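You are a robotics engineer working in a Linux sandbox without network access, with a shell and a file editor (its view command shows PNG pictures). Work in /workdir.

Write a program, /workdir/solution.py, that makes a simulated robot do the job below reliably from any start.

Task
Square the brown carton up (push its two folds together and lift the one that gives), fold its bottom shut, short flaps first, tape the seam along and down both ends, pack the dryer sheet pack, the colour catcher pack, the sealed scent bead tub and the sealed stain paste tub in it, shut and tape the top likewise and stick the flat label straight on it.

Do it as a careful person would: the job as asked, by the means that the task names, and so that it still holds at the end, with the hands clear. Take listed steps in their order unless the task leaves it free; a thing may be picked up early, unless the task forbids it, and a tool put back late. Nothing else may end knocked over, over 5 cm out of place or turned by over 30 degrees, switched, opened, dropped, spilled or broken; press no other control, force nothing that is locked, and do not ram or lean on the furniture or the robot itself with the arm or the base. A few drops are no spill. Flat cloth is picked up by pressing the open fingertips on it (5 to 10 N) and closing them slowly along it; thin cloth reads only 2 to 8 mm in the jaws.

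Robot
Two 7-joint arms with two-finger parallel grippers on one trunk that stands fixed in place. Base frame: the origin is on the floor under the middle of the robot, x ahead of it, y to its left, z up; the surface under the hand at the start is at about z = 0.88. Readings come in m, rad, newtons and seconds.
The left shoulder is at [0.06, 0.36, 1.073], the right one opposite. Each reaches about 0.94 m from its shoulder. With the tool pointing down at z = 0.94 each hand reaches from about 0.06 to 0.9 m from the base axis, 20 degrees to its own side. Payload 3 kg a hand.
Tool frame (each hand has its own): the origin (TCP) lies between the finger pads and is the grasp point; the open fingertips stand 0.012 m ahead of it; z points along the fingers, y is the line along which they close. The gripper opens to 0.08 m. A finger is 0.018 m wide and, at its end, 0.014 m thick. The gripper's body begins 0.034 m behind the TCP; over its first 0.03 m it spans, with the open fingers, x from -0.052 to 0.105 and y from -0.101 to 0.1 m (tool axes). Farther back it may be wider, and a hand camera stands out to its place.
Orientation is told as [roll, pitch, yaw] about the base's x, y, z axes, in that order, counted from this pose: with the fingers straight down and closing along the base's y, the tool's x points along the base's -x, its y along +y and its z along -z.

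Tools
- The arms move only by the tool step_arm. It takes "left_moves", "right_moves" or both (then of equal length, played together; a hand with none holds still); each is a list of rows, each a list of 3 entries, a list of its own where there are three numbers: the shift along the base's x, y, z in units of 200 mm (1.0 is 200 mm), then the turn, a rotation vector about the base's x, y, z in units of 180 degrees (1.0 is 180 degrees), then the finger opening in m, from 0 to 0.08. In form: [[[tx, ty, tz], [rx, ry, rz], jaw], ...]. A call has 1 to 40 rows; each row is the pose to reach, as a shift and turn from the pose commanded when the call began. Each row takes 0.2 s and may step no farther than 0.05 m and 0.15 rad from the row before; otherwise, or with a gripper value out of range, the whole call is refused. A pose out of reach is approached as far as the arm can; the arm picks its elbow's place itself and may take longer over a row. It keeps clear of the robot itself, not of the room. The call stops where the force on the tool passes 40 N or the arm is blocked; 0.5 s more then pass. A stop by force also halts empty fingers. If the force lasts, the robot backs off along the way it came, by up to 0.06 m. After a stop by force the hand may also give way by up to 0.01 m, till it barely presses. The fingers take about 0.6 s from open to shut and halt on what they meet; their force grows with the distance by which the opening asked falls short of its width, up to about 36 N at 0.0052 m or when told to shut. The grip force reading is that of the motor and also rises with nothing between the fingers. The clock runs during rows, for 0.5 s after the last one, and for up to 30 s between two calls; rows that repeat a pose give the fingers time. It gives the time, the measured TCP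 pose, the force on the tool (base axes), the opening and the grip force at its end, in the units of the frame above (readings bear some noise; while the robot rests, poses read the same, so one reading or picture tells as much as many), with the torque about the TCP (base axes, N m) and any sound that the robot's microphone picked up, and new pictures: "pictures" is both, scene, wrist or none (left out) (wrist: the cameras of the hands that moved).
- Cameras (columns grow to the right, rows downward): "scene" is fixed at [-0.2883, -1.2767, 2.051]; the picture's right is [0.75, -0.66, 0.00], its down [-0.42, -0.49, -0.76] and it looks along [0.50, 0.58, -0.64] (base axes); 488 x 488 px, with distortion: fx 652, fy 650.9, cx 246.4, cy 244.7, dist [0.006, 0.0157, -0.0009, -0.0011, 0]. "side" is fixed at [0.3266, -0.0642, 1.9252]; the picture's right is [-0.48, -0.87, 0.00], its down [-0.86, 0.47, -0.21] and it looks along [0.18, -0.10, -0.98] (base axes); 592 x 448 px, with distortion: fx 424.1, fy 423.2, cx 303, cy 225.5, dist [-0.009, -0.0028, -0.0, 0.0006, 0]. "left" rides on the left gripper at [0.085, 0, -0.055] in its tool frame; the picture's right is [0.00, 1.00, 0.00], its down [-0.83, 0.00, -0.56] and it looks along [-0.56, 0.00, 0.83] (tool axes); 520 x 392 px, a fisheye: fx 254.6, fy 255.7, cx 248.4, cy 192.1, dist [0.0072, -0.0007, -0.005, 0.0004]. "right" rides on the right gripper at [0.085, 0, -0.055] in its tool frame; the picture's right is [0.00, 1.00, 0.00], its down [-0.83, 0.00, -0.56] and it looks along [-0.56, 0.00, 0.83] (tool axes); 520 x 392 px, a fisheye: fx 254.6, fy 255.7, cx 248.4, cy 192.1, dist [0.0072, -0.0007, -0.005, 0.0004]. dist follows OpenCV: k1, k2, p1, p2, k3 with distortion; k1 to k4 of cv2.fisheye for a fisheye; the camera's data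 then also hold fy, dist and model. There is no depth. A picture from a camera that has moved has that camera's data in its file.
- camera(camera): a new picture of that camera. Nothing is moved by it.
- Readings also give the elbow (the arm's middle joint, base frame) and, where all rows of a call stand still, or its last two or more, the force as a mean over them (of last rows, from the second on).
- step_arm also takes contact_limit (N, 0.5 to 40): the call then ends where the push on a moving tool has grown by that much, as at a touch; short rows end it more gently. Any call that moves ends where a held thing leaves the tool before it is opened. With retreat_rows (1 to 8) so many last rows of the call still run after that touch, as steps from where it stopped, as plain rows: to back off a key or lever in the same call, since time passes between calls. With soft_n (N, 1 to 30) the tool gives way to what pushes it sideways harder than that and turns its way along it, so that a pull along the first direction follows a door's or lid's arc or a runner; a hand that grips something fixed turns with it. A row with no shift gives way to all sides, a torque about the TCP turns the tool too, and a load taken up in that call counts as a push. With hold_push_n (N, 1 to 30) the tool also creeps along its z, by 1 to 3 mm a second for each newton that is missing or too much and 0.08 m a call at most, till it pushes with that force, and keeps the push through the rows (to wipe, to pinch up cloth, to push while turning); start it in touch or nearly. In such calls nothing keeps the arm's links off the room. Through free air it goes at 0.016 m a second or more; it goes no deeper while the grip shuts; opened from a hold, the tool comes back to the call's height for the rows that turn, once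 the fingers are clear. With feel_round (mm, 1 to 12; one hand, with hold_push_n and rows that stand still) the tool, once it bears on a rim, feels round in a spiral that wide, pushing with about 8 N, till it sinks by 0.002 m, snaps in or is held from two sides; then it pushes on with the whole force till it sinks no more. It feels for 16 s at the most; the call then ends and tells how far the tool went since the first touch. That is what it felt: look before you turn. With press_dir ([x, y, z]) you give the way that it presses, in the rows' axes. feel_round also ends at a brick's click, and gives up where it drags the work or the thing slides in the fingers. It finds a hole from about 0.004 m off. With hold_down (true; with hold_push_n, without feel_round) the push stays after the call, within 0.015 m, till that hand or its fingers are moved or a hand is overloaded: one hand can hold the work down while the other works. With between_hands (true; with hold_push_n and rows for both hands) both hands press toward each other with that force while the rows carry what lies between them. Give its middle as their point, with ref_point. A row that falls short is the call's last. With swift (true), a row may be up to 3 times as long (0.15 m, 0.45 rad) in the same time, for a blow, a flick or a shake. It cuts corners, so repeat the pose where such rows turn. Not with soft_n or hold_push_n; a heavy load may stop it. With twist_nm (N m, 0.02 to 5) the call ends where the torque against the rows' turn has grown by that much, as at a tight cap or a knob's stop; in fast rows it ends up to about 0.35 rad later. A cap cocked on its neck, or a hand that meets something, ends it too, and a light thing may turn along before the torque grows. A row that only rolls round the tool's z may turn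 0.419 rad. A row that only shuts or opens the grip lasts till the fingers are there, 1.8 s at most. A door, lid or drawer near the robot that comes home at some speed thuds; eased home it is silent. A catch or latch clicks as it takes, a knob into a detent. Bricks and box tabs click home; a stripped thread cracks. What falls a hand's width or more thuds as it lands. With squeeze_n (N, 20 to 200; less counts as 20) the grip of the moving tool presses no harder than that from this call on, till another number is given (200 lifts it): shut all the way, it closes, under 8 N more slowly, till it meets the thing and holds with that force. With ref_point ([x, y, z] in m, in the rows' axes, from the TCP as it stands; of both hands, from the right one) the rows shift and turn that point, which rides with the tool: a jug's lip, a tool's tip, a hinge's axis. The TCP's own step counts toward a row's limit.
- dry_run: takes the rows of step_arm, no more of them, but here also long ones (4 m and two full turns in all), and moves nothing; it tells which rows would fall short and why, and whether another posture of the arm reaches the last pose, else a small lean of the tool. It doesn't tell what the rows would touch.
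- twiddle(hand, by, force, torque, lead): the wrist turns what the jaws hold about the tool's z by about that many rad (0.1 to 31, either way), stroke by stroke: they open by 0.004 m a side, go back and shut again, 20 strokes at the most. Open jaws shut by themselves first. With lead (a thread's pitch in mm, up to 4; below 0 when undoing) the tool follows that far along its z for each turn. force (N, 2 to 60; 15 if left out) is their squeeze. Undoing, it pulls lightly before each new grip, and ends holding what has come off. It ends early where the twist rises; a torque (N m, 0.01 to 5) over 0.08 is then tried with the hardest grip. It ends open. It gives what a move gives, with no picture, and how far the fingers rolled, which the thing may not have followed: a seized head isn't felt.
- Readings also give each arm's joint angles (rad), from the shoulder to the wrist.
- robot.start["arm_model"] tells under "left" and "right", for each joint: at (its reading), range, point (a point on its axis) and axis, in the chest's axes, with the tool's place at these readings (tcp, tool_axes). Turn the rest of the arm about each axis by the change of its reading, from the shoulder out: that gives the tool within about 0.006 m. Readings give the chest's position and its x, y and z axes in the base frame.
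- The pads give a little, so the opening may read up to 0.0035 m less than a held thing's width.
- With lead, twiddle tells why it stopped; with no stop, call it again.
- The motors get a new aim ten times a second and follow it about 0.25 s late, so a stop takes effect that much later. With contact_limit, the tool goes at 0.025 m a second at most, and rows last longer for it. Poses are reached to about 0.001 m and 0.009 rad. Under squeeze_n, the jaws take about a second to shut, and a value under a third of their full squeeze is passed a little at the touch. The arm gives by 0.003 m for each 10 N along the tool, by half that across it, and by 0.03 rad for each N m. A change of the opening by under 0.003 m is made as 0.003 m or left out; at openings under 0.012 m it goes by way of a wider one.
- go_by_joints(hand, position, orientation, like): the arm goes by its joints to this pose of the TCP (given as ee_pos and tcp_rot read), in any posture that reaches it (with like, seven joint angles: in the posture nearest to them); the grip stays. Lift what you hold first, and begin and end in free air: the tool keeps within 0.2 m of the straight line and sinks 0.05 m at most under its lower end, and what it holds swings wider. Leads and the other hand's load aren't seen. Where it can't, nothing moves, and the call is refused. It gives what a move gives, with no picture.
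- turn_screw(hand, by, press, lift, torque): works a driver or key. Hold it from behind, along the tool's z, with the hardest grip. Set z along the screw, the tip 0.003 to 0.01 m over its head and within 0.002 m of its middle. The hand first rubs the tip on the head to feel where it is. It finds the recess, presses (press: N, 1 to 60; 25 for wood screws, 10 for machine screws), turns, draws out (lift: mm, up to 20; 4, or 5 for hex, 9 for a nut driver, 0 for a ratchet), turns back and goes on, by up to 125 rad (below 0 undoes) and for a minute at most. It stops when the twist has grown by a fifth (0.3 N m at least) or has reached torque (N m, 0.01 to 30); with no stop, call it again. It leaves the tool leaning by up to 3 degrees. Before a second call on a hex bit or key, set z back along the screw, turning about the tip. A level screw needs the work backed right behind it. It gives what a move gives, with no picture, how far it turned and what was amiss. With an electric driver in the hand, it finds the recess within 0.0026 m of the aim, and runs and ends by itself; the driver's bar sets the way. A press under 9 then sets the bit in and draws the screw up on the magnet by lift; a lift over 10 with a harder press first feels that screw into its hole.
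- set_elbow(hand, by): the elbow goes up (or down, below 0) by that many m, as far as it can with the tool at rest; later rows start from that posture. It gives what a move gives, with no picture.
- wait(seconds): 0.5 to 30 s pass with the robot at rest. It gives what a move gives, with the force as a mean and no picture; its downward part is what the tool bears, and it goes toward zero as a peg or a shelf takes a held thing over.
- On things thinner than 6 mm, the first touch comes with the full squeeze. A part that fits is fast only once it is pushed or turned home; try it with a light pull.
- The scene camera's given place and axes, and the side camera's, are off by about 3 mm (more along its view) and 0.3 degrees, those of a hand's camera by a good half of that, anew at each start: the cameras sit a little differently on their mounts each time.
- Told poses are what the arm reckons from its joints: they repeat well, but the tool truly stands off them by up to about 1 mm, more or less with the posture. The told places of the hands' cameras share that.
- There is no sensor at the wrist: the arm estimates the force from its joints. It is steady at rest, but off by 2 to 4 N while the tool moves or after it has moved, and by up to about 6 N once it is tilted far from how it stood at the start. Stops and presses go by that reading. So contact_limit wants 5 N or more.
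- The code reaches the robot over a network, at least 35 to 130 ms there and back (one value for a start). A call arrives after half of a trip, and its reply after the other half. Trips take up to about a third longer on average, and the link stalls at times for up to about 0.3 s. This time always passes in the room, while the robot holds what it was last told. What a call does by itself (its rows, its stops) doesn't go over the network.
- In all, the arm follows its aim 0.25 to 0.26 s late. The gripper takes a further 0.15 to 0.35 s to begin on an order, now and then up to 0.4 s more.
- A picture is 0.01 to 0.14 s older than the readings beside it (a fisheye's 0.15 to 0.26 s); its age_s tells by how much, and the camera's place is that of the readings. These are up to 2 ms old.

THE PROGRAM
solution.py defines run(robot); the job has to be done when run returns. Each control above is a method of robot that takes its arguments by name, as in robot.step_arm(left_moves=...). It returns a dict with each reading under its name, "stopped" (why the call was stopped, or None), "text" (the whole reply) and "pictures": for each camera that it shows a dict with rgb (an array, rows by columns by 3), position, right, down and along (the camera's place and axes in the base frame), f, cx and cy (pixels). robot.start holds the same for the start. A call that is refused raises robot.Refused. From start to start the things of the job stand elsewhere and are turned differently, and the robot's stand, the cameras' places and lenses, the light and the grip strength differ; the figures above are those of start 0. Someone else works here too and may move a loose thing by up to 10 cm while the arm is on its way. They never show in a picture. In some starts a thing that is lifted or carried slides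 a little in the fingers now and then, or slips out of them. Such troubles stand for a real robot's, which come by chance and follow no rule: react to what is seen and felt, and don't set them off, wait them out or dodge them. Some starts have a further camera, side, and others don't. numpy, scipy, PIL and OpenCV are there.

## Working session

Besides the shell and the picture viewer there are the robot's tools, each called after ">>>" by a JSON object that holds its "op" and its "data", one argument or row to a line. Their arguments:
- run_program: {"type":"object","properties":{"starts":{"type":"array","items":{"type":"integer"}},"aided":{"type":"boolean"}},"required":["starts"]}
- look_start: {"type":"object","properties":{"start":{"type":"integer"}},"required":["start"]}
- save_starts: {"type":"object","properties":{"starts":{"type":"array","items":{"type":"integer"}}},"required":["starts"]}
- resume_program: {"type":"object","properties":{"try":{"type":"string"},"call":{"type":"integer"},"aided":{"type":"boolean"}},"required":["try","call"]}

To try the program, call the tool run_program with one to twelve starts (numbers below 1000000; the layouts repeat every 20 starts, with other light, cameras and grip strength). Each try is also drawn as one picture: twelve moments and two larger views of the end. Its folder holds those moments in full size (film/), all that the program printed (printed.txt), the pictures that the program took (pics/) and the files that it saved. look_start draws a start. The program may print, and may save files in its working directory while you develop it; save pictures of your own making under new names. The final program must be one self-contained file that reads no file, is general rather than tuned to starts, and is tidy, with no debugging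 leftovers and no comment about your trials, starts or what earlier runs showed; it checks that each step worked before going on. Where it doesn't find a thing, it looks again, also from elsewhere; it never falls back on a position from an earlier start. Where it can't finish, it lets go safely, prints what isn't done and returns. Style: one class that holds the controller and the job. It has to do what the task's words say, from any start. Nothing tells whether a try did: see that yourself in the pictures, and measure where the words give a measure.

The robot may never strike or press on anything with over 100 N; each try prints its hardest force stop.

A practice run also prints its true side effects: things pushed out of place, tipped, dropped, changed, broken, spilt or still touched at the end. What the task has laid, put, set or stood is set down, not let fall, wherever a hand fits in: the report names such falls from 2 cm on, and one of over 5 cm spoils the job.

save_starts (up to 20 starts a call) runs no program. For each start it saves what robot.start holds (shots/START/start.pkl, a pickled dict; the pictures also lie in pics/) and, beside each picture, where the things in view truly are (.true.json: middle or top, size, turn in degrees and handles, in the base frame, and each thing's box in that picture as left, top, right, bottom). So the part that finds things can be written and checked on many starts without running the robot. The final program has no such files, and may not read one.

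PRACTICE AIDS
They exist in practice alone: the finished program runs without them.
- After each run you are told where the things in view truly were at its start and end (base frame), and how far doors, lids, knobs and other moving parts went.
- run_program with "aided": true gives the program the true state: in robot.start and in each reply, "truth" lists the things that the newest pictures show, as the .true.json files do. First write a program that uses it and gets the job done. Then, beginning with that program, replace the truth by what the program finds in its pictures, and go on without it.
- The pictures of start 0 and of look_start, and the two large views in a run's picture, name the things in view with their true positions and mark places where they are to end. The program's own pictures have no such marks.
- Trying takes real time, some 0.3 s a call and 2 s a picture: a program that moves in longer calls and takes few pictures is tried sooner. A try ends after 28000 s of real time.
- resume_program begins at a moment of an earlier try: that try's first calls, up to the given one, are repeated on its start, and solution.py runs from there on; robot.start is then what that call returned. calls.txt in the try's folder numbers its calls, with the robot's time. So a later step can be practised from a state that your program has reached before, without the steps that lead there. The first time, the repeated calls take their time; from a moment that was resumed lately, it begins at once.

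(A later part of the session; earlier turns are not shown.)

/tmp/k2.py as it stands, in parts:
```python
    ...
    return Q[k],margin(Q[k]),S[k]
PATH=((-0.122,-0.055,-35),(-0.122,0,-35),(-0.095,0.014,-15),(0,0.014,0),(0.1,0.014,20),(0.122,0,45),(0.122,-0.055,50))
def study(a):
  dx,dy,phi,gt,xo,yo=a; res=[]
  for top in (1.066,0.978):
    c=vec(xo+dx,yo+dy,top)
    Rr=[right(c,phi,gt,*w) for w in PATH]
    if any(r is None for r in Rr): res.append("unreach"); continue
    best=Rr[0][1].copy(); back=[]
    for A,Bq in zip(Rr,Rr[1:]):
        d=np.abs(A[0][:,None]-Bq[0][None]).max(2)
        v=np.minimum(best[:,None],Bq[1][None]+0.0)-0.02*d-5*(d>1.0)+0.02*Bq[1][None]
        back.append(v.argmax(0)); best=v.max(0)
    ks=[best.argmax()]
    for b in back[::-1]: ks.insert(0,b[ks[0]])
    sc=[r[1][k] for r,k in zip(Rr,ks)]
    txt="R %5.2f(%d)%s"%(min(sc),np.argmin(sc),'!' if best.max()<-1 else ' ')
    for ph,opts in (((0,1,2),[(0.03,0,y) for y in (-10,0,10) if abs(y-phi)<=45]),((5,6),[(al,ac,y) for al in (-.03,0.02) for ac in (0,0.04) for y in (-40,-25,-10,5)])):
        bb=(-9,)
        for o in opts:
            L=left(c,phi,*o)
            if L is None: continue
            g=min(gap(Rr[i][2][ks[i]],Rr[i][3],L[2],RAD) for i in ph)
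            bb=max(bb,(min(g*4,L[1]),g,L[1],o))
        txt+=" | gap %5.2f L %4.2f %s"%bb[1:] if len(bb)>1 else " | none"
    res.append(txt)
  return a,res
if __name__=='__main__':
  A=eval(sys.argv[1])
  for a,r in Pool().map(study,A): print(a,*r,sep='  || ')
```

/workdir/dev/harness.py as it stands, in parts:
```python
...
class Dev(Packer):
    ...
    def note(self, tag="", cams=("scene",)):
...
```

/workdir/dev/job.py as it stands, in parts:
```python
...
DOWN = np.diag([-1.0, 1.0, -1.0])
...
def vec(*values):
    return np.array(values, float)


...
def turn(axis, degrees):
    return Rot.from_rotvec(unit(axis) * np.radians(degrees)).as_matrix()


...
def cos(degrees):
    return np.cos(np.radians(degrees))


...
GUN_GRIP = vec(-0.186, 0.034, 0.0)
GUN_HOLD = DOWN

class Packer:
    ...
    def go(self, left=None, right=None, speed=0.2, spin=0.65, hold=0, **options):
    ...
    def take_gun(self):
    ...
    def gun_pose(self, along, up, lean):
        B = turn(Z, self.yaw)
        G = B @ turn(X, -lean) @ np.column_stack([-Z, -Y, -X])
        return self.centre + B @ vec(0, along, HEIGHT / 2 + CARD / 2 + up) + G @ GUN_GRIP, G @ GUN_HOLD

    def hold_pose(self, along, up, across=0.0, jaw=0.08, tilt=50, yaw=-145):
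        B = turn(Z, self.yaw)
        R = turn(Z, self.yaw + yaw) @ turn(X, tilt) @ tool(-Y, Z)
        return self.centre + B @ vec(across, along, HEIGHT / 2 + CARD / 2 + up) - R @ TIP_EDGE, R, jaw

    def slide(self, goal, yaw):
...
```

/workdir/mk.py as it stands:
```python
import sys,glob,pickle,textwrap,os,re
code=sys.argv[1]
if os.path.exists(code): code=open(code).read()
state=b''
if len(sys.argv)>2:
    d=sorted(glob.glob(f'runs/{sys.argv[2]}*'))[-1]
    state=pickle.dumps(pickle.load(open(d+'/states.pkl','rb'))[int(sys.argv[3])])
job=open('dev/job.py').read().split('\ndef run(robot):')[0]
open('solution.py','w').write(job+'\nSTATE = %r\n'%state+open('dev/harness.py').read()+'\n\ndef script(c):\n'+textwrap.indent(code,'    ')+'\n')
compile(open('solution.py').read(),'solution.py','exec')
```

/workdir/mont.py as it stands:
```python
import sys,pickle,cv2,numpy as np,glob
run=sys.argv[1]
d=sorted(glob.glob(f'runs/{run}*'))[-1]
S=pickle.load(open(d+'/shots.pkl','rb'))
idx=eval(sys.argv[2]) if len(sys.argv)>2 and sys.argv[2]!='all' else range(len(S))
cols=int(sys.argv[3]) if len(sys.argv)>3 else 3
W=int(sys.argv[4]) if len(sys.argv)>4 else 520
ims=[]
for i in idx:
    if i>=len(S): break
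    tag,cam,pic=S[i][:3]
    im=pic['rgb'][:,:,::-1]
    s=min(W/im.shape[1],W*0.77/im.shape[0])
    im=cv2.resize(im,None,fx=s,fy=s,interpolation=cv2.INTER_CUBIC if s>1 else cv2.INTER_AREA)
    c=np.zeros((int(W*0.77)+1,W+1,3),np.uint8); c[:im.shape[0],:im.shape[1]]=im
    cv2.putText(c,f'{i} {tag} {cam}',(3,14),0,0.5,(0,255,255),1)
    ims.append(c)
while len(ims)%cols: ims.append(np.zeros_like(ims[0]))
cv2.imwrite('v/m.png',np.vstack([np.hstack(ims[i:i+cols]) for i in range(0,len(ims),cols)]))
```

```bash
cd /workdir && python3 - <<'E'
s=open('/tmp/k2.py').read()
s=s.replace("(0.122,0,45),(0.122,-0.055,50))","(0.122,0,45),(0.122,-0.055,45))")
s=s.replace("for al in (-.03,0.02) for ac in (0,0.04) for y in (-40,-25,-10,5)","for al in (-.03,0.02,0.06) for ac in (0.02,0.05) for y in (-55,-40,-25,-10,5)")
s=s.replace("""    res.append(txt)
  return a,res""","""        tot=min(tot,bb[0])
    tot=min(tot,min(sc),best.max()+1)
    res.append(txt)
  return a,res,tot""").replace("res=[]\n","res=[]; tot=9\n").replace('res.append("unreach");','res.append("unreach"); tot=-9;')
s=s.split("if __name__")[0]+'''
if __name__=='__main__':
  P=Pool()
  for dx,dy in ((-.1,.05),(-.1,.15),(-.05,0),(0,0),(0,.2),(.067,.154)):
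    A=[(dx,dy,phi,gt,xo,yo) for xo in (.5,.54,.58,.61) for yo in (-.25,-.32,-.39) for phi in (25,35,45,55,65) for gt in (0,30)]
    for a,r,t in sorted(P.map(study,A),key=lambda x:-x[2])[:4]: print(a,"%.2f"%t,*r,sep='  || ')
'''
open('/tmp/k3.py','w').write(s)
E
time python3 /tmp/k3.py
```

```text
(-0.1, 0.05, 35, 30, 0.58, -0.25)  || 0.24  || R  0.35(6)  | gap  0.07 L 0.48 (0.03, 0, 10) | gap  0.06 L 0.32 (-0.03, 0.05, -55)  || R  0.28(6)  | gap  0.07 L 0.48 (0.03, 0, 10) | gap  0.06 L 0.41 (-0.03, 0.05, -55)
(-0.1, 0.05, 45, 30, 0.61, -0.25)  || 0.23  || R  0.29(0)  | gap  0.07 L 0.48 (0.03, 0, 10) | gap  0.06 L 0.23 (-0.03, 0.02, -55)  || R  0.29(1)  | gap  0.07 L 0.48 (0.03, 0, 10) | gap  0.07 L 0.32 (-0.03, 0.05, -55)
(-0.1, 0.05, 45, 30, 0.58, -0.25)  || 0.21  || R  0.21(6)  | gap  0.07 L 0.48 (0.03, 0, 10) | gap  0.07 L 0.36 (-0.03, 0.05, -55)  || R  0.33(4)  | gap  0.07 L 0.48 (0.03, 0, 10) | gap  0.07 L 0.45 (-0.03, 0.05, -55)
(-0.1, 0.05, 55, 30, 0.61, -0.25)  || 0.19  || R  0.19(6)  | gap  0.06 L 0.48 (0.03, 0, 10) | gap  0.07 L 0.45 (-0.03, 0.05, -40)  || R  0.21(6)  | gap  0.06 L 0.48 (0.03, 0, 10) | gap  0.09 L 0.37 (-0.03, 0.05, -55)
(-0.1, 0.15, 45, 30, 0.61, -0.32)  || 0.27  || R  0.30(0)  | gap  0.07 L 0.48 (0.03, 0, 10) | gap  0.07 L 0.32 (-0.03, 0.05, -55)  || R  0.29(1)  | gap  0.07 L 0.48 (0.03, 0, 10) | gap  0.07 L 0.41 (-0.03, 0.05, -55)
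(-0.1, 0.15, 45, 30, 0.54, -0.32)  || 0.24  || R  0.24(6)  | gap  0.07 L 0.48 (0.03, 0, 10) | gap  0.06 L 0.56 (-0.03, 0.05, -55)  || R  0.27(5)  | gap  0.07 L 0.48 (0.03, 0, 10) | gap  0.07 L 0.62 (-0.03, 0.05, -55)
(-0.1, 0.15, 55, 30, 0.54, -0.25)  || 0.23  || R  0.28(6)  | gap  0.06 L 0.48 (0.03, 0, 10) | gap  0.08 L 0.71 (-0.03, 0.05, -55)  || R  0.33(4)  | gap  0.06 L 0.58 (0.03, 0, 10) | gap  0.09 L 0.76 (-0.03, 0.05, -55)
(-0.1, 0.15, 55, 30, 0.5, -0.25)  || 0.23  || R  0.25(6)  | gap  0.06 L 0.48 (0.03, 0, 10) | gap  0.09 L 0.79 (-0.03, 0.05, -55)  || R  0.26(5)  | gap  0.06 L 0.58 (0.03, 0, 10) | gap  0.09 L 0.84 (-0.03, 0.05, -55)
(-0.05, 0, 35, 30, 0.5, -0.25)  || 0.18  || R  0.18(6)  | gap  0.07 L 0.48 (0.03, 0, 10) | gap  0.06 L 0.26 (-0.03, 0.05, -55)  || R  0.23(5)  | gap  0.07 L 0.48 (0.03, 0, 10) | gap  0.06 L 0.36 (-0.03, 0.05, -55)
(-0.05, 0, 45, 30, 0.54, -0.25)  || 0.18  || R  0.18(5)  | gap  0.07 L 0.48 (0.03, 0, 10) | gap  0.05 L 0.36 (-0.03, 0.05, -40)  || R  0.25(6)  | gap  0.07 L 0.48 (0.03, 0, 10) | gap  0.06 L 0.22 (-0.03, 0.02, -55)
(-0.05, 0, 25, 30, 0.5, -0.25)  || 0.17  || R  0.33(6)  | gap  0.08 L 0.48 (0.03, 0, 10) | gap  0.05 L 0.20 (-0.03, 0.05, -55)  || R  0.21(4)  | gap  0.08 L 0.48 (0.03, 0, 10) | gap  0.04 L 0.32 (-0.03, 0.05, -55)
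(-0.05, 0, 45, 30, 0.58, -0.25)  || 0.16  || R  0.23(0)  | gap  0.07 L 0.48 (0.03, 0, 10) | gap  0.04 L 0.22 (0.02, 0.05, -55)  || R  0.26(6)  | gap  0.07 L 0.48 (0.03, 0, 10) | gap  0.05 L 0.26 (-0.03, 0.05, -40)
(0, 0, 45, 30, 0.5, -0.25)  || 0.18  || R  0.19(5)  | gap  0.07 L 0.48 (0.03, 0, 10) | gap  0.05 L 0.32 (-0.03, 0.05, -40)  || R  0.18(4)  | gap  0.07 L 0.48 (0.03, 0, 10) | gap  0.05 L 0.40 (-0.03, 0.05, -40)
(0, 0, 55, 0, 0.58, -0.25)  || 0.17  || R  0.23(6)  | gap  0.06 L 0.48 (0.03, 0, 10) | gap  0.05 L 0.17 (-0.03, 0.05, -25)  || R  0.17(6)  | gap  0.06 L 0.48 (0.03, 0, 10) | gap  0.05 L 0.29 (-0.03, 0.05, -25)
(0, 0, 35, 30, 0.5, -0.25)  || 0.16  || R  0.26(6)  | gap  0.07 L 0.48 (0.03, 0, 10) | gap  0.04 L 0.26 (-0.03, 0.05, -40)  || R  0.33(4)  | gap  0.07 L 0.48 (0.03, 0, 10) | gap  0.04 L 0.36 (-0.03, 0.05, -40)
(0, 0, 55, 30, 0.54, -0.25)  || 0.14  || R  0.14(6)  | gap  0.06 L 0.48 (0.03, 0, 10) | gap  0.05 L 0.23 (0.02, 0.05, -55)  || R  0.15(6)  | gap  0.06 L 0.48 (0.03, 0, 10) | gap  0.07 L 0.26 (-0.03, 0.05, -40)
(0, 0.2, 45, 30, 0.5, -0.39)  || 0.27  || R  0.29(0)  | gap  0.07 L 0.48 (0.03, 0, 10) | gap  0.07 L 0.30 (-0.03, 0.05, -55)  || R  0.34(1)  | gap  0.07 L 0.48 (0.03, 0, 10) | gap  0.07 L 0.40 (-0.03, 0.05, -55)
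(0, 0.2, 55, 30, 0.54, -0.32)  || 0.23  || R  0.24(0)  | gap  0.06 L 0.43 (0.03, 0, 10) | gap  0.09 L 0.37 (-0.03, 0.05, -55)  || R  0.24(1)  | gap  0.06 L 0.48 (0.03, 0, 10) | gap  0.09 L 0.45 (-0.03, 0.05, -55)
(0, 0.2, 55, 30, 0.5, -0.32)  || 0.23  || R  0.27(0)  | gap  0.06 L 0.43 (0.03, 0, 10) | gap  0.07 L 0.51 (-0.03, 0.05, -55)  || R  0.29(1)  | gap  0.06 L 0.53 (0.03, 0, 10) | gap  0.08 L 0.58 (-0.03, 0.05, -55)
(0, 0.2, 45, 30, 0.54, -0.32)  || 0.23  || R  0.34(0)  | gap  0.07 L 0.48 (0.03, 0, 10) | gap  0.06 L 0.37 (-0.03, 0.02, -55)  || R  0.27(0)  | gap  0.07 L 0.48 (0.03, 0, 10) | gap  0.06 L 0.42 (-0.03, 0.05, -55)
(0.067, 0.154, 45, 30, 0.5, -0.32)  || 0.21  || R  0.29(0)  | gap  0.07 L 0.48 (0.03, 0, 10) | gap  0.05 L 0.27 (-0.03, 0.05, -40)  || R  0.24(1)  | gap  0.07 L 0.48 (0.03, 0, 10) | gap  0.05 L 0.37 (-0.03, 0.05, -40)
(0.067, 0.154, 45, 30, 0.54, -0.25)  || 0.21  || R  0.34(0)  | gap  0.07 L 0.48 (0.03, 0, 10) | gap  0.05 L 0.25 (-0.03, 0.05, -40)  || R  0.24(0)  | gap  0.07 L 0.48 (0.03, 0, 10) | gap  0.05 L 0.36 (-0.03, 0.05, -40)
(0.067, 0.154, 55, 30, 0.5, -0.25)  || 0.19  || R  0.24(0)  | gap  0.06 L 0.48 (0.03, 0, 10) | gap  0.07 L 0.29 (-0.03, 0.05, -55)  || R  0.19(1)  | gap  0.06 L 0.53 (0.03, 0, 10) | gap  0.08 L 0.39 (-0.03, 0.05, -55)
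(0.067, 0.154, 55, 30, 0.5, -0.32)  || 0.19  || R  0.19(0)  | gap  0.06 L 0.48 (0.03, 0, 10) | gap  0.07 L 0.33 (-0.03, 0.05, -40)  || R  0.19(1)  | gap  0.06 L 0.48 (0.03, 0, 10) | gap  0.07 L 0.41 (-0.03, 0.05, -40)
real	0m45.371s
user	1m27.378s
sys	0m0.359s
```

```bash
cd /workdir && python3 - <<'E'
s=open('/tmp/k3.py').read()
s=s.replace("R=Gm@turn(Y,-gt)@DOWN","R=Gm@turn(Y,-abs(gt))@DOWN@turn(Z,180*(gt<0))")
s=s.replace("for xo in (.5,.54,.58,.61) for yo in (-.25,-.32,-.39) for phi in (25,35,45,55,65) for gt in (0,30)","for xo in (.49,.52,.55,.58,.61) for yo in (-.25,-.30,-.36) for phi in (30,38,46,54) for gt in (-14,14)")
s=s.replace("""txt="R %5.2f(%d)%s"%(min(sc),np.argmin(sc),'!' if best.max()<-1 else ' ')""","""txt="R %5.2f(%d)%s"%(min(sc),np.argmin(sc),'!' if best.max()<-1 else ' ')
    if len(sys.argv)>1:
        for r,k in zip(Rr,ks): print(r[0][k],r[4][k].round(3),r[2][k][:len(IDX)][IDX==4].mean(0))""")
s=s.replace("  P=Pool()","  if len(sys.argv)>1: print(study(eval(sys.argv[1]))); exit()\n  P=Pool()")
open('/tmp/k3.py','w').write(s)
E
time python3 /tmp/k3.py; python3 /tmp/k3.py "(-.05,0,38,14,.55,-.25)";python3 /tmp/k3.py "(-.05,0,38,-14,.55,-.25)"
```

```text
(-0.1, 0.05, 38, 14, 0.49, -0.25)  || 0.24  || R  0.25(3)  | gap  0.07 L 0.48 (0.03, 0, 10) | gap  0.06 L 0.60 (-0.03, 0.05, -55)  || R  0.24(3)  | gap  0.07 L 0.48 (0.03, 0, 10) | gap  0.06 L 0.66 (-0.03, 0.05, -55)
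(-0.1, 0.05, 38, 14, 0.58, -0.25)  || 0.23  || R  0.34(1)  | gap  0.07 L 0.48 (0.03, 0, 10) | gap  0.06 L 0.33 (-0.03, 0.05, -55)  || R  0.23(6)  | gap  0.07 L 0.48 (0.03, 0, 10) | gap  0.06 L 0.42 (-0.03, 0.05, -55)
(-0.1, 0.05, 30, 14, 0.58, -0.25)  || 0.21  || R  0.42(6)  | gap  0.08 L 0.48 (0.03, 0, 10) | gap  0.05 L 0.30 (-0.03, 0.05, -55)  || R  0.29(6)  | gap  0.08 L 0.48 (0.03, 0, 10) | gap  0.05 L 0.39 (-0.03, 0.05, -55)
(-0.1, 0.05, 30, 14, 0.52, -0.3)  || 0.21  || R  0.27(3)  | gap  0.08 L 0.48 (0.03, 0, 10) | gap  0.05 L 0.37 (-0.03, 0.05, -55)  || R  0.26(3)  | gap  0.08 L 0.48 (0.03, 0, 10) | gap  0.05 L 0.45 (-0.03, 0.05, -55)
(-0.1, 0.15, 46, 14, 0.49, -0.3)  || 0.26  || R  0.28(3)  | gap  0.07 L 0.48 (0.03, 0, 10) | gap  0.07 L 0.72 (-0.03, 0.05, -55)  || R  0.28(3)  | gap  0.07 L 0.48 (0.03, 0, 10) | gap  0.08 L 0.77 (-0.03, 0.05, -55)
(-0.1, 0.15, 46, 14, 0.49, -0.25)  || 0.24  || R  0.37(5)  | gap  0.07 L 0.48 (0.03, 0, 10) | gap  0.06 L 0.80 (-0.03, 0.05, -55)  || R  0.34(6)  | gap  0.07 L 0.57 (0.03, 0, 10) | gap  0.08 L 0.85 (-0.03, 0.05, -55)
(-0.1, 0.15, 54, 14, 0.49, -0.25)  || 0.24  || R  0.34(1)  | gap  0.06 L 0.48 (0.03, 0, 10) | gap  0.09 L 0.81 (-0.03, 0.05, -55)  || R  0.26(6)  | gap  0.06 L 0.57 (0.03, 0, 10) | gap  0.09 L 0.86 (-0.03, 0.05, -55)
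(-0.1, 0.15, 46, 14, 0.52, -0.3)  || 0.24  || R  0.34(1)  | gap  0.07 L 0.48 (0.03, 0, 10) | gap  0.06 L 0.65 (-0.03, 0.05, -55)  || R  0.27(6)  | gap  0.07 L 0.48 (0.03, 0, 10) | gap  0.08 L 0.70 (-0.03, 0.05, -55)
(-0.05, 0, 30, 14, 0.49, -0.25)  || 0.21  || R  0.29(3)  | gap  0.08 L 0.48 (0.03, 0, 10) | gap  0.05 L 0.28 (-0.03, 0.05, -55)  || R  0.28(4)  | gap  0.08 L 0.48 (0.03, 0, 10) | gap  0.05 L 0.38 (-0.03, 0.05, -55)
(-0.05, 0, 30, -14, 0.49, -0.25)  || 0.17  || R  0.30(3)  | gap  0.08 L 0.48 (0.03, 0, 10) | gap  0.05 L 0.28 (-0.03, 0.05, -55)  || R  0.17(0)  | gap  0.08 L 0.48 (0.03, 0, 10) | gap  0.05 L 0.38 (-0.03, 0.05, -55)
(-0.05, 0, 38, -14, 0.55, -0.25)  || 0.17  || R  0.31(6)  | gap  0.07 L 0.48 (0.03, 0, 10) | gap  0.04 L 0.28 (-0.03, 0.05, -40)  || R  0.17(0)  | gap  0.07 L 0.48 (0.03, 0, 10) | gap  0.04 L 0.37 (-0.03, 0.05, -40)
(-0.05, 0, 38, 14, 0.55, -0.25)  || 0.17  || R  0.31(6)  | gap  0.07 L 0.48 (0.03, 0, 10) | gap  0.04 L 0.28 (-0.03, 0.05, -40)  || R  0.17(6)  | gap  0.07 L 0.48 (0.03, 0, 10) | gap  0.04 L 0.37 (-0.03, 0.05, -40)
(0, 0, 38, 14, 0.49, -0.25)  || 0.17  || R  0.30(6)  | gap  0.07 L 0.48 (0.03, 0, 10) | gap  0.04 L 0.33 (-0.03, 0.05, -40)  || R  0.19(6)  | gap  0.07 L 0.48 (0.03, 0, 10) | gap  0.05 L 0.20 (-0.03, 0.02, -55)
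(0, 0, 38, -14, 0.49, -0.25)  || 0.17  || R  0.31(6)  | gap  0.07 L 0.48 (0.03, 0, 10) | gap  0.04 L 0.33 (-0.03, 0.05, -40)  || R  0.17(0)  | gap  0.07 L 0.48 (0.03, 0, 10) | gap  0.05 L 0.20 (-0.03, 0.02, -55)
(0, 0, 30, -14, 0.49, -0.25)  || 0.14  || R  0.42(6)  | gap  0.08 L 0.48 (0.03, 0, 10) | gap  0.03 L 0.29 (-0.03, 0.05, -40)  || R  0.17(0)  | gap  0.08 L 0.48 (0.03, 0, 10) | gap  0.04 L 0.19 (-0.03, 0.02, -55)
(0, 0, 30, 14, 0.49, -0.25)  || 0.14  || R  0.34(1)  | gap  0.08 L 0.48 (0.03, 0, 10) | gap  0.03 L 0.29 (-0.03, 0.05, -40)  || R  0.24(6)  | gap  0.08 L 0.48 (0.03, 0, 10) | gap  0.04 L 0.19 (-0.03, 0.02, -55)
(0, 0.2, 46, 14, 0.49, -0.3)  || 0.20  || R  0.37(0)  | gap  0.07 L 0.48 (0.03, 0, 10) | gap  0.05 L 0.67 (-0.03, 0.05, -40)  || R  0.26(0)  | gap  0.07 L 0.58 (0.03, 0, 10) | gap  0.05 L 0.72 (-0.03, 0.05, -40)
(0, 0.2, 38, 14, 0.52, -0.36)  || 0.20  || R  0.37(0)  | gap  0.07 L 0.48 (0.03, 0, 10) | gap  0.05 L 0.27 (-0.03, 0.05, -55)  || R  0.27(0)  | gap  0.07 L 0.48 (0.03, 0, 10) | gap  0.05 L 0.37 (-0.03, 0.05, -55)
(0, 0.2, 54, 14, 0.49, -0.25)  || 0.19  || R  0.32(0)  | gap  0.06 L 0.48 (0.03, 0, 10) | gap  0.05 L 0.75 (-0.03, 0.05, -40)  || R  0.19(0)  | gap  0.06 L 0.63 (0.03, 0, 10) | gap  0.07 L 0.80 (-0.03, 0.05, -40)
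(0, 0.2, 46, 14, 0.55, -0.3)  || 0.19  || R  0.33(0)  | gap  0.07 L 0.48 (0.03, 0, 10) | gap  0.06 L 0.33 (-0.03, 0.05, -55)  || R  0.19(0)  | gap  0.07 L 0.53 (0.03, 0, 10) | gap  0.06 L 0.43 (-0.03, 0.05, -55)
(0.067, 0.154, 46, 14, 0.49, -0.25)  || 0.19  || R  0.33(0)  | gap  0.07 L 0.48 (0.03, 0, 10) | gap  0.05 L 0.30 (-0.03, 0.05, -55)  || R  0.19(0)  | gap  0.07 L 0.53 (0.03, 0, 10) | gap  0.05 L 0.40 (-0.03, 0.05, -55)
(0.067, 0.154, 38, 14, 0.49, -0.3)  || 0.17  || R  0.38(0)  | gap  0.07 L 0.43 (0.03, 0, 10) | gap  0.04 L 0.36 (-0.03, 0.05, -40)  || R  0.27(0)  | gap  0.07 L 0.48 (0.03, 0, 10) | gap  0.04 L 0.44 (-0.03, 0.05, -40)
(0.067, 0.154, 46, -14, 0.49, -0.3)  || 0.17  || R  0.43(6)  | gap  0.07 L 0.43 (0.03, 0, 10) | gap  0.05 L 0.39 (-0.03, 0.05, -40)  || R  0.17(0)  | gap  0.07 L 0.48 (0.03, 0, 10) | gap  0.06 L 0.30 (-0.03, 0.02, -55)
(0.067, 0.154, 46, -14, 0.55, -0.25)  || 0.17  || R  0.40(6)  | gap  0.07 L 0.48 (0.03, 0, 10) | gap  0.05 L 0.18 (-0.03, 0.05, -40)  || R  0.17(0)  | gap  0.07 L 0.48 (0.03, 0, 10) | gap  0.05 L 0.31 (-0.03, 0.05, -40)
[ 1.27 -0.4  -1.54  2.17  1.34  0.83  1.64] 0.308 [ 0.1  -0.5   1.37]
[ 0.9  -0.16 -1.25  2.12  1.45  1.03  1.74] 0.326 [ 0.11 -0.43  1.39]
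[ 0.73 -0.53 -0.8   2.32  1.25  0.57  1.6 ] 0.285 [ 0.02 -0.48  1.37]
[ 0.55 -0.73 -0.3   2.57  1.46  0.28  1.4 ] 0.238 [-0.06 -0.46  1.36]
[ 0.41 -0.82  0.3   2.61  2.04  0.01  0.97] 0.198 [-0.11 -0.41  1.35]
[ 0.02 -1.06  0.93  2.63  2.39  0.06  0.73] 0.131 [-0.19 -0.3   1.27]
[-0.08 -1.2   1.11  2.73  2.53  0.2   0.78] 0.087 [-0.21 -0.26  1.22]
[-1.64  0.55  1.37  2.21  1.34  0.73  1.45] 0.3 [ 0.13 -0.55  1.33]
[-1.72  0.31  1.41  2.19  1.45  0.92  1.55] 0.305 [ 0.12 -0.48  1.37]
[-0.74 -0.27  0.42  2.4   1.74  1.07  1.31] 0.28 [ 0.07 -0.33  1.4 ]
[-0.42 -0.68  0.42  2.69  1.94  0.85  1.16] 0.192 [-0.06 -0.27  1.37]
[-0.1  -1.02  0.74  2.81  2.29  0.43  1.02] 0.114 [-0.17 -0.28  1.29]
[-0.16 -1.44  1.32  2.81  2.48  0.35  1.11] 0.064 [-0.23 -0.23  1.14]
[-0.18 -1.52  1.52  2.84  2.69  0.38  1.11] 0.037 [-0.24 -0.22  1.09]
((-0.05, 0, 38, 14, 0.55, -0.25), ['R  0.31(6)  | gap  0.07 L 0.48 (0.03, 0, 10) | gap  0.04 L 0.28 (-0.03, 0.05, -40)', 'R  0.17(6)  | gap  0.07 L 0.48 (0.03, 0, 10) | gap  0.04 L 0.37 (-0.03, 0.05, -40)'], np.float64(0.16788844394310765))
[ 1.28 -0.46 -1.52  2.18  1.29  0.77 -1.48] 0.307 [ 0.1  -0.51  1.36]
[ 1.04 -0.27 -1.34  2.12  1.37  0.94 -1.39] 0.323 [ 0.1  -0.46  1.38]
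[ 0.57 -0.46 -0.68  2.31  1.34  0.66 -1.58] 0.293 [ 0.02 -0.45  1.38]
[ 0.62 -0.75 -0.35  2.57  1.42  0.23 -1.72] 0.234 [-0.05 -0.48  1.36]
[ 0.37 -0.84  0.33  2.62  1.99  0.04 -2.11] 0.198 [-0.12 -0.4   1.34]
[ 0.02 -1.06  0.93  2.64  2.38  0.07 -2.4 ] 0.131 [-0.19 -0.3   1.27]
[-0.08 -1.18  1.1   2.72  2.55  0.19 -2.4 ] 0.087 [-0.21 -0.27  1.23]
[-1.66  0.61  1.4   2.21  1.3   0.68 -1.68] 0.298 [ 0.12 -0.56  1.32]
[-1.76  0.41  1.48  2.19  1.38  0.83 -1.58] 0.304 [ 0.12 -0.51  1.36]
[-1.02 -0.32  0.67  2.4   1.78  1.16 -1.82] 0.266 [ 0.08 -0.3   1.39]
[-0.65 -0.77  0.59  2.71  1.98  1.   -1.92] 0.178 [-0.05 -0.22  1.35]
[-0.26 -1.19  0.87  2.85  2.23  0.6  -1.92] 0.108 [-0.19 -0.23  1.24]
[-0.14 -1.31  1.25  2.78  2.59  0.28 -2.25] 0.065 [-0.23 -0.24  1.18]
[-0.18 -1.53  1.52  2.84  2.69  0.39 -2.01] 0.037 [-0.24 -0.22  1.09]
((-0.05, 0, 38, -14, 0.55, -0.25), ['R  0.31(6)  | gap  0.07 L 0.48 (0.03, 0, 10) | gap  0.04 L 0.28 (-0.03, 0.05, -40)', 'R  0.17(0)  | gap  0.07 L 0.48 (0.03, 0, 10) | gap  0.04 L 0.37 (-0.03, 0.05, -40)'], np.float64(0.17225899183168739))
real	0m56.061s
user	1m44.047s
sys	0m0.651s
```

```bash
cd /workdir && python3 - <<'E'
s=open('/tmp/k3.py').read()
s=s.replace("[(0.03,0,y) for y in (-10,0,10) if abs(y-phi)<=45]","[(0.04,0,y) for y in (-45,-35,-25,-15,-5,10) if abs(cos(y-phi))>=.55]")
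s=s.replace("for xo in (.49,.52,.55,.58,.61) for yo in (-.25,-.30,-.36) for phi in (30,38,46,54) for gt in (-14,14)","for xo in (.49,.52,.55,.58,.61) for yo in (-.25,-.32,-.40) for phi in (70,80,90,100,110,120,130) for gt in (0,14)")
s=s.replace("for al in (-.03,0.02,0.06) for ac in (0.02,0.05) for y in (-55,-40,-25,-10,5)","for al in (-.03,) for ac in (0.03,) for y in (-25,-10,5)")
open('/tmp/k4.py','w').write(s)
E
time python3 /tmp/k4.py
```

```text
(-0.1, 0.05, 100, 0, 0.61, -0.32)  || 0.09  || R  0.19(1)  | gap  0.02 L 0.43 (0.04, 0, -45) | gap  0.09 L 0.48 (-0.03, 0.03, -25)  || R  0.22(0)  | gap  0.02 L 0.48 (0.04, 0, -45) | gap  0.09 L 0.58 (-0.03, 0.03, -25)
(-0.1, 0.05, 120, 0, 0.58, -0.32)  || 0.09  || R  0.14(1)  | gap  0.02 L 0.48 (0.04, 0, -25) | gap  0.09 L 0.48 (-0.03, 0.03, -10)  || R  0.22(0)  | gap  0.02 L 0.53 (0.04, 0, -25) | gap  0.09 L 0.48 (-0.03, 0.03, -10)
(-0.1, 0.05, 100, 0, 0.61, -0.25)  || 0.09  || R  0.19(1)  | gap  0.02 L 0.60 (0.04, 0, -45) | gap  0.09 L 0.58 (-0.03, 0.03, -25)  || R  0.20(6)  | gap  0.02 L 0.65 (0.04, 0, -45) | gap  0.09 L 0.72 (-0.03, 0.03, -25)
(-0.1, 0.05, 100, 0, 0.58, -0.32)  || 0.09  || R  0.23(6)  | gap  0.02 L 0.50 (0.04, 0, -45) | gap  0.09 L 0.48 (-0.03, 0.03, -25)  || R  0.16(6)  | gap  0.02 L 0.55 (0.04, 0, -45) | gap  0.09 L 0.63 (-0.03, 0.03, -25)
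(-0.1, 0.15, 100, 0, 0.61, -0.32)  || 0.09  || R  0.14(6)  | gap  0.02 L 0.66 (0.04, 0, -45) | gap  0.09 L 0.63 (-0.03, 0.03, -25)  || R  0.12(6)  | gap  0.02 L 0.71 (0.04, 0, -45) | gap  0.09 L 0.77 (-0.03, 0.03, -25)
(-0.1, 0.15, 120, 0, 0.49, -0.4)  || 0.09  || R  0.28(6)  | gap  0.02 L 0.48 (0.04, 0, -25) | gap  0.09 L 0.48 (-0.03, 0.03, -10)  || R  0.16(6)  | gap  0.02 L 0.58 (0.04, 0, -25) | gap  0.09 L 0.53 (-0.03, 0.03, -10)
(-0.1, 0.15, 120, 14, 0.49, -0.4)  || 0.09  || R  0.28(6)  | gap  0.02 L 0.48 (0.04, 0, -25) | gap  0.09 L 0.48 (-0.03, 0.03, -10)  || R  0.16(6)  | gap  0.02 L 0.58 (0.04, 0, -25) | gap  0.09 L 0.53 (-0.03, 0.03, -10)
(-0.1, 0.15, 100, 0, 0.61, -0.4)  || 0.09  || R  0.19(1)  | gap  0.02 L 0.48 (0.04, 0, -45) | gap  0.09 L 0.53 (-0.03, 0.03, -25)  || R  0.22(6)  | gap  0.02 L 0.54 (0.04, 0, -45) | gap  0.09 L 0.63 (-0.03, 0.03, -25)
(-0.05, 0, 110, 0, 0.49, -0.25)  || 0.09  || R  0.28(6)  | gap  0.02 L 0.58 (0.04, 0, -35) | gap  0.09 L 0.53 (-0.03, 0.03, -25)  || R  0.20(6)  | gap  0.02 L 0.67 (0.04, 0, -35) | gap  0.09 L 0.67 (-0.03, 0.03, -25)
(-0.05, 0, 110, 14, 0.49, -0.25)  || 0.09  || R  0.23(6)  | gap  0.02 L 0.58 (0.04, 0, -35) | gap  0.09 L 0.53 (-0.03, 0.03, -25)  || R  0.12(6)  | gap  0.02 L 0.67 (0.04, 0, -35) | gap  0.09 L 0.67 (-0.03, 0.03, -25)
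(-0.05, 0, 100, 0, 0.52, -0.32)  || 0.09  || R  0.24(1)  | gap  0.02 L 0.38 (0.04, 0, -45) | gap  0.09 L 0.48 (-0.03, 0.03, -25)  || R  0.22(0)  | gap  0.02 L 0.45 (0.04, 0, -45) | gap  0.09 L 0.53 (-0.03, 0.03, -25)
(-0.05, 0, 100, 14, 0.52, -0.32)  || 0.09  || R  0.19(1)  | gap  0.02 L 0.38 (0.04, 0, -45) | gap  0.09 L 0.48 (-0.03, 0.03, -25)  || R  0.16(6)  | gap  0.02 L 0.45 (0.04, 0, -45) | gap  0.09 L 0.53 (-0.03, 0.03, -25)
(0, 0, 100, 0, 0.52, -0.32)  || 0.09  || R  0.14(1)  | gap  0.02 L 0.13 (0.04, 0, -45) | gap  0.09 L 0.36 (-0.03, 0.03, -25)  || R  0.22(0)  | gap  0.02 L 0.27 (0.04, 0, -45) | gap  0.09 L 0.43 (-0.03, 0.03, -25)
(0, 0, 110, 0, 0.49, -0.32)  || 0.09  || R  0.14(1)  | gap  0.02 L 0.38 (0.04, 0, -35) | gap  0.09 L 0.48 (-0.03, 0.03, -25)  || R  0.22(0)  | gap  0.02 L 0.45 (0.04, 0, -35) | gap  0.09 L 0.53 (-0.03, 0.03, -25)
(0, 0, 100, 0, 0.52, -0.25)  || 0.08  || R  0.14(1)  | gap  0.02 L 0.45 (0.04, 0, -45) | gap  0.09 L 0.53 (-0.03, 0.03, -25)  || R  0.22(0)  | gap  0.02 L 0.51 (0.04, 0, -45) | gap  0.09 L 0.61 (-0.03, 0.03, -25)
(0, 0, 100, 0, 0.49, -0.25)  || 0.07  || R  0.22(6)  | gap  0.02 L 0.53 (0.04, 0, -45) | gap  0.09 L 0.53 (-0.03, 0.03, -25)  || R  0.15(6)  | gap  0.02 L 0.59 (0.04, 0, -45) | gap  0.09 L 0.67 (-0.03, 0.03, -25)
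(0, 0.2, 100, 0, 0.52, -0.4)  || 0.09  || R  0.14(1)  | gap  0.02 L 0.57 (0.04, 0, -45) | gap  0.09 L 0.58 (-0.03, 0.03, -25)  || R  0.22(6)  | gap  0.02 L 0.63 (0.04, 0, -45) | gap  0.09 L 0.70 (-0.03, 0.03, -25)
(0, 0.2, 100, 0, 0.49, -0.4)  || 0.09  || R  0.15(6)  | gap  0.02 L 0.64 (0.04, 0, -45) | gap  0.09 L 0.63 (-0.03, 0.03, -25)  || R  0.09(6)  | gap  0.02 L 0.70 (0.04, 0, -45) | gap  0.09 L 0.72 (-0.03, 0.03, -25)
(0, 0.2, 110, 0, 0.49, -0.32)  || 0.09  || R  0.14(1)  | gap  0.02 L 0.77 (0.04, 0, -35) | gap  0.09 L 0.72 (-0.03, 0.03, -25)  || R  0.22(6)  | gap  0.02 L 0.87 (0.04, 0, -35) | gap  0.09 L 0.87 (-0.03, 0.03, -25)
(0, 0.2, 120, 0, 0.49, -0.4)  || 0.09  || R  0.10(1)  | gap  0.02 L 0.53 (0.04, 0, -25) | gap  0.09 L 0.48 (-0.03, 0.03, -10)  || R  0.22(0)  | gap  0.02 L 0.67 (0.04, 0, -25) | gap  0.09 L 0.63 (-0.03, 0.03, -10)
(0.067, 0.154, 90, 0, 0.49, -0.4)  || 0.06  || R  0.10(1)  | gap  0.02 L 0.38 (0.04, 0, -45) | gap  0.08 L 0.43 (-0.03, 0.03, -25)  || R  0.13(6)  | gap  0.02 L 0.45 (0.04, 0, -45) | gap  0.08 L 0.48 (-0.03, 0.03, -25)
(0.067, 0.154, 90, 0, 0.49, -0.25)  || 0.06  || R  0.11(6)  | gap  0.02 L 0.69 (0.04, 0, -45) | gap  0.08 L 0.70 (-0.03, 0.03, -25)  || R  0.06(6)  | gap  0.02 L 0.74 (0.04, 0, -45) | gap  0.08 L 0.75 (-0.03, 0.03, -25)
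(0.067, 0.154, 80, 14, 0.49, -0.32)  || 0.05  || R  0.09(5)  | gap  0.01 L 0.58 (0.04, 0, -45) | gap  0.07 L 0.57 (-0.03, 0.03, -25)  || R  0.07(6)  | gap  0.01 L 0.64 (0.04, 0, -45) | gap  0.07 L 0.63 (-0.03, 0.03, -25)
(0.067, 0.154, 80, 0, 0.52, -0.25)  || 0.05  || R  0.14(1)  | gap  0.01 L 0.62 (0.04, 0, -45) | gap  0.07 L 0.60 (-0.03, 0.03, -25)  || R  0.22(0)  | gap  0.01 L 0.68 (0.04, 0, -45) | gap  0.07 L 0.65 (-0.03, 0.03, -25)
real	0m26.324s
user	0m50.380s
sys	0m0.477s
```

```bash
cd /workdir && python3 /tmp/k3.py "(-.05,0,35,14,.50,-.25)" && sed -i 's/^GUN_HOLD = DOWN/GUN_HOLD = turn(Y, -14) @ DOWN/' dev/job.py && python3 - <<'E'
s=open('/workdir/dev/job.py').read()
s=s.replace("jaw=0.08, tilt=50, yaw=-145):","jaw=0.08, tilt=50, yaw=10):").replace("R = turn(Z, self.yaw + yaw) @ turn(X, tilt)","R = turn(Z, yaw) @ turn(X, tilt)")
open('/workdir/dev/job.py','w').write(s)
E
cat > /tmp/s.py <<'E'
c.yaw=0
c.go(left=[(c.aim["left"][0]+0.08*Z,),(c.aim["left"][0]+vec(0,0.2,0.12),)],speed=0.1)
c.find_carton()
c.slide(vec(0.45,-0.25),40); c.note("free")
c.take_gun(); c.note("lifted",("scene","right"))
c.find_carton(); print(c.yaw,c.centre)
c.go(left=c.hold_pose(0.03,0.08)); 
c.go(left=c.hold_pose(0.03,-0.01),speed=0.04); c.note("held")
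c.find_carton()
c.go(right=[c.gun_pose(-0.17,0.03,-35)]); c.note("up"); c.state()
c.go(right=c.gun_pose(-0.135,-0.06,-35)); c.note("by wall",("scene","left")); c.state()
c.quiet=True
for k in range(12):
    c.go(right=c.gun_pose(-0.123+0.001*k,-0.06+0.002*(k%2),-35),speed=0.02,hold=4); c.note("wall %s T %s w %s"%(k,c.now["right_torque"],c.now["right_gripper_width"]))
E
python3 mk.py /tmp/s.py 030 82
```

```text
[ 0.65 -0.32 -1.03  2.36  1.45  0.93  1.6 ] 0.263 [ 0.06 -0.45  1.39]
[ 0.5  -0.36 -0.86  2.32  1.38  0.92  1.74] 0.283 [ 0.04 -0.44  1.39]
[ 0.33 -0.62 -0.48  2.48  1.34  0.63  1.6 ] 0.253 [-0.04 -0.44  1.37]
[ 0.43 -0.9  -0.14  2.71  1.42  0.24  1.55] 0.202 [-0.11 -0.45  1.33]
[ 0.5  -0.92  0.39  2.69  1.92 -0.14  1.21] 0.179 [-0.13 -0.43  1.33]
[ 0.13 -1.06  0.97  2.61  2.4  -0.13  0.78] 0.13 [-0.2  -0.33  1.27]
[ 0.04 -1.19  1.14  2.7   2.54 -0.01  0.83] 0.087 [-0.22 -0.3   1.22]
[ 1.16 -0.58 -1.51  2.4   1.36  0.69  1.4 ] 0.241 [ 0.07 -0.55  1.34]
[ 0.98 -0.53 -1.31  2.39  1.33  0.72  1.55] 0.248 [ 0.05 -0.52  1.36]
[ 0.63 -0.65 -0.77  2.57  1.45  0.5   1.31] 0.209 [-0.02 -0.49  1.36]
[ 0.48 -0.83 -0.23  2.77  1.92  0.25  0.97] 0.14 [-0.09 -0.46  1.35]
[ 0.25 -0.97  0.54  2.78  2.59  0.1   0.63] 0.097 [-0.16 -0.37  1.31]
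[-0.01 -1.34  1.33  2.79  2.43  0.11  1.16] 0.065 [-0.24 -0.28  1.16]
[-0.04 -1.46  1.54  2.82  2.62  0.16  1.21] 0.039 [-0.25 -0.27  1.11]
((-0.05, 0, 35, 14, 0.5, -0.25), ['R  0.32(6)  | gap  0.07 L 0.48 (0.03, 0, 10) | gap  0.06 L 0.26 (-0.03, 0.05, -55)', 'R  0.22(6)  | gap  0.07 L 0.48 (0.03, 0, 10) | gap  0.06 L 0.36 (-0.03, 0.05, -55)'], np.float64(0.22118506138306815))
```

>>> {"op": "resume_program", "data": {
  "try": "030_start11",
  "call": 82,
  "aided": true
}}

```text
start 11: the program ran to its end; ended at 195 s after 40 calls; force stops 0; side effects: welcome tape is still touched; welcome back bottom is still touched; welcome front bottom is still touched; picture: runs/041_start11/film.png
truly, at the start (base frame, m): brown carton middle [0.553, -0.233, 0.882], turned -89.0 degrees; dryer sheet pack middle [0.52, 0.075, 0.917], turned -90.0 degrees; brown carton inside top [0.513, -0.234, 0.976], turned -89.0 degrees; colour catcher pack middle [0.52, -0.035, 0.915], turned -90.0 degrees; sealed scent bead tub middle [0.44, 0.075, 0.916], turned -90.0 degrees; sealed stain paste tub middle [0.44, -0.035, 0.912], turned -90.0 degrees; flat label middle [0.64, 0.02, 0.967], turned -90.0 degrees; label feeder middle [0.666, 0.02, 0.929], turned -90.0 degrees; supplies work board middle [0.565, 0.02, 0.886], turned -90.0 degrees; brown carton back bottom flap middle [0.464, -0.42, 0.892], turned to 0.0 degrees (shut 90.0, open 0.0); brown carton back wall middle [0.557, -0.418, 0.892], turned to 178.0 degrees (shut 90.0, open 0.0); brown carton right bottom flap middle [0.469, -0.433, 0.885], turned to -0.0 degrees (shut 90.0, open 0.0); brown carton right wall middle [0.557, -0.431, 0.885], turned to 2.0 degrees (shut 90.0, open 0.0);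 brown carton back top flap middle [0.65, -0.416, 0.892], turned to 0.0 degrees (shut 90.0, open 0.0); brown carton right top flap middle [0.646, -0.429, 0.885], turned to -0.0 degrees (shut 90.0, open 0.0); brown carton front bottom flap middle [0.46, -0.235, 0.882], turned to 0.0 degrees (shut 90.0, open 0.0)
truly, at the end (base frame, m): brown carton middle [0.379, -0.308, 1.019], turned -52.0 degrees; dryer sheet pack middle [0.52, 0.075, 0.917], turned -90.0 degrees; brown carton inside top [0.453, -0.25, 1.058], turned -52.0 degrees; colour catcher pack middle [0.52, -0.035, 0.915], turned -90.0 degrees; sealed scent bead tub middle [0.44, 0.075, 0.916], turned -90.0 degrees; sealed stain paste tub middle [0.44, -0.035, 0.912], turned -90.0 degrees; flat label middle [0.64, 0.02, 0.967], turned -90.0 degrees; brown carton left bottom flap middle [0.416, -0.202, 1.061], turned to 90.0 degrees (shut 90.0, open 0.0); brown carton front bottom flap middle [0.416, -0.279, 1.064], turned to 90.3 degrees (shut 90.0, open 0.0); brown carton back bottom flap middle [0.49, -0.22, 1.064], turned to 90.2 degrees (shut 90.0, open 0.0); red tape gun middle [0.6, -0.437, 1.093], turned 128.0 degrees; brown carton right bottom flap middle [0.49, -0.297, 1.061], turned to 90.0 degrees (shut 90.0, open 0.0); brown carton left wall middle [0.387, -0.165, 1.019], turned to 89.9 degrees (shut 90.0, open 0.0); brown carton back wall middle [0.527, -0.191, 1.019], turned to 90.1 degrees (shut 90.0, open 0.0); brown carton right wall middle [0.519, -0.333, 1.019], turned to 89.9 degrees (shut 90.0, open 0.0); brown carton left top flap middle [0.387, -0.165, 0.93], turned to -0.0 degrees (shut 90.0, open 0.0)
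truly, parts that move: brown carton back bottom flap turns from 90 (shut) to 0 (open) degrees: 0 at the start, 0 to 90.2 on the way, 90.2 at the end; brown carton back wall turns from 90 (shut) to 0 (open) degrees: 178 at the start, 88.1 to 178 on the way, 90.1 at the end; brown carton right bottom flap turns from 90 (shut) to 0 (open) degrees: -0 at the start, -0 to 90 on the way, 90 at the end; brown carton right wall turns from 90 (shut) to 0 (open) degrees: 2 at the start, 2 to 91.9 on the way, 89.9 at the end; brown carton back top flap turns from 90 (shut) to 0 (open) degrees: 0 at the start, 0 to 0 on the way, 0 at the end; brown carton right top flap turns from 90 (shut) to 0 (open) degrees: -0 at the start, -0 to -0 on the way, -0 at the end; brown carton front bottom flap turns from 90 (shut) to 0 (open) degrees: 0 at the start, 0 to 90.3 on the way, 90.3 at the end; brown carton left bottom flap turns from 90 (shut) to 0 (open) degrees: 89.8 at the start, 87.6 to 90 on the way, 90 at the end
-0.253  1.019]
[104] held [0.379, -0.308, 1.019] -52.0 90 a=89.9 bB=90 fB=90 ft=-2 lB=90 rB=90 F [-2. -1. 20.] [-1. -1. -5.] err [ 1  2 10] [0 0 1] gun [47. 17. -0.] 0.022
[107] up [0.379, -0.308, 1.019] -52.0 90 a=89.9 bB=90 fB=90 ft=-2 lB=90 rB=90 F [-1. -1. 20.] [ 2. -4. -4.] err [ 1  2 10] [1 0 0] gun [47. 17. -0.] 0.022
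[107]  t=174.3
     l p=[ 0.4314 -0.2266  1.081 ] F=[-1.4, -1.1, 20.0] T=[-0.27, 0.14, 0.0] w=0.0794 q=[-0.97 -0.84  1.65  1.9   1.6   1.    1.83]
     r p=[ 0.6412 -0.4904  1.2295] F=[2.2, -3.6, -3.7] T=[-0.16, -0.02, 0.06] w=0.0220 q=[ 1.35 -1.47 -1.3   2.18 -0.5   0.52 -3.35]
[110] by wall [0.379, -0.308, 1.019] -52.0 90 a=89.9 bB=90 fB=90 ft=-2 lB=90 rB=90 F [-1. -1. 20.] [ 2. -3. -3.] err [ 1  2 10] [0 0 0] gun [47. 17. -1.] 0.022
[110]  t=175.6
     l p=[ 0.4314 -0.2266  1.081 ] F=[-1.3, -1.2, 19.7] T=[-0.3, 0.17, 0.02] w=0.0794 q=[-0.97 -0.84  1.65  1.9   1.6   1.    1.83]
     r p=[ 0.6194 -0.4623  1.1396] F=[1.8, -3.3, -2.8] T=[-0.17, 0.03, 0.17] w=0.0220 q=[ 1.28 -1.52 -1.45  2.37 -0.6   0.38 -3.4 ]
[111] wall 0 T [0.02, -0.11, 0.14] w 0.022 None None None a=0.0  F [-2. -1. 20.] [ 1. -4. -5.] err [ 1  2 10] [1 0 0]
[112] wall 1 T [-0.22, -0.06, -0.01] w 0.022 None None None a=0.0  F [-2. -1. 20.] [ 1. -2. -4.] err [ 1  2 10] [1 1 0]
[113] wall 2 T [-0.21, -0.04, 0.08] w 0.022 None None None a=0.0  F [-2. -1. 20.] [ 2. -3. -3.] err [ 1  2 10] [1 0 0]
[114] wall 3 T [-0.38, -0.05, -0.09] w 0.022 None None None a=0.0  F [-2. -1. 20.] [ 2. -2. -2.] err [ 1  2 10] [1 1 1]
[115] wall 4 T [-0.38, -0.18, 0.11] w 0.022 None None None a=0.0  F [-2. -1. 20.] [ 2. -4. -3.] err [ 1  2 10] [1 0 0]
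[116] wall 5 T [-0.52, -0.32, 0.04] w 0.022 None None None a=0.0  F [-2. -1. 20.] [ 3. -4. -3.] err [ 1  2 10] [ 1 -1  0]
[117] wall 6 T [-0.42, -0.49, 0.23] w 0.022 None None None a=0.0  F [-2. -1. 20.] [ 3. -7. -4.] err [ 1  2 10] [ 1 -1  1]
[118] wall 7 T [-0.7, -0.34, 0.12] w 0.022 None None None a=0.0  F [-2. -1. 20.] [ 4. -6. -3.] err [ 1  2 10] [ 2 -1  0]
[119] wall 8 T [-0.69, -0.36, 0.09] w 0.022 None None None a=0.0  F [-2. -0. 20.] [ 4. -7. -2.] err [ 1  2 10] [ 2 -2  1]
[120] wall 9 T [-0.66, -0.4, -0.08] w 0.022 None None None a=0.0  F [-2. -0. 20.] [ 3. -6. -3.] err [ 1  2 10] [ 1 -1  0]
[121] wall 10 T [-0.73, -0.39, 0.07] w 0.0222 None None None a=0.0  F [-2. -0. 20.] [ 4. -9. -2.] err [ 1  2 10] [ 2 -2  1]
[122] wall 11 T [-0.62, -0.61, -0.06] w 0.0222 None None None a=0.0  F [-2. -0. 20.] [ 3. -8. -5.] err [ 1  2 10] [ 1 -1  1]
```

```bash
cd /workdir && head -12 runs/041_start11/printed.txt | cut -c1-250; python3 mont.py 041 "[3,6,8,10,11,12]" 3 600
```

```text
[87] pressed [0.411, -0.317, 1.019] -93.0 90 a=89.9 bB=90 fB=90 lB=90 rB=90 F [-1. -1. -1.] [ 0. -1.  9.] err [0 0 0] [1 0 5]
[89] slid [0.375, -0.31, 1.019] -53.0 90 a=90.8 bB=90 fB=90 ft=-4 lB=90 rB=90 F [-2. -2. -1.] [ 0. -4. 10.] err [0 0 0] [ 1 -1  5]
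[91] free [0.375, -0.311, 1.019] -52.0 90 a=89.9 bB=51 fB=51 ft=-1 lB=88 rB=88 F [-1. -2. -1.] [-2. -2.  0.] err [0 0 0] [1 0 1]
[95] at gun [0.375, -0.311, 1.019] -52.0 90 a=89.9 bB=51 fB=51 lB=88 rB=88 F [-2. -1. -1.] [ 0. -2.  0.] err [0 0 0] [1 0 0] gun [47. 17.  0.] 0.0601
[100] lifted [0.375, -0.311, 1.019] -52.0 90 a=89.9 bB=51 fB=51 lB=88 rB=88 F [-2. -1. -0.] [ 1. -2. -5.] err [0 0 0] [1 0 0] gun [47. 17.  1.] 0.022
38.0 [ 0.449 -0.253  1.019]
[104] held [0.379, -0.308, 1.019] -52.0 90 a=89.9 bB=90 fB=90 ft=-2 lB=90 rB=90 F [-2. -1. 20.] [-1. -1. -5.] err [ 1  2 10] [0 0 1] gun [47. 17. -0.] 0.022
[107] up [0.379, -0.308, 1.019] -52.0 90 a=89.9 bB=90 fB=90 ft=-2 lB=90 rB=90 F [-1. -1. 20.] [ 2. -4. -4.] err [ 1  2 10] [1 0 0] gun [47. 17. -0.] 0.022
[107]  t=174.3
     l p=[ 0.4314 -0.2266  1.081 ] F=[-1.4, -1.1, 20.0] T=[-0.27, 0.14, 0.0] w=0.0794 q=[-0.97 -0.84  1.65  1.9   1.6   1.    1.83]
     r p=[ 0.6412 -0.4904  1.2295] F=[2.2, -3.6, -3.7] T=[-0.16, -0.02, 0.06] w=0.0220 q=[ 1.35 -1.47 -1.3   2.18 -0.5   0.52 -3.35]
[110] by wall [0.379, -0.308, 1.019] -52.0 90 a=89.9 bB=90 fB=90 ft=-2 lB=90 rB=90 F [-1. -1. 20.] [ 2. -3. -3.] err [ 1  2 10] [0 0 0] gun [47. 17. -1.] 0.022
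```

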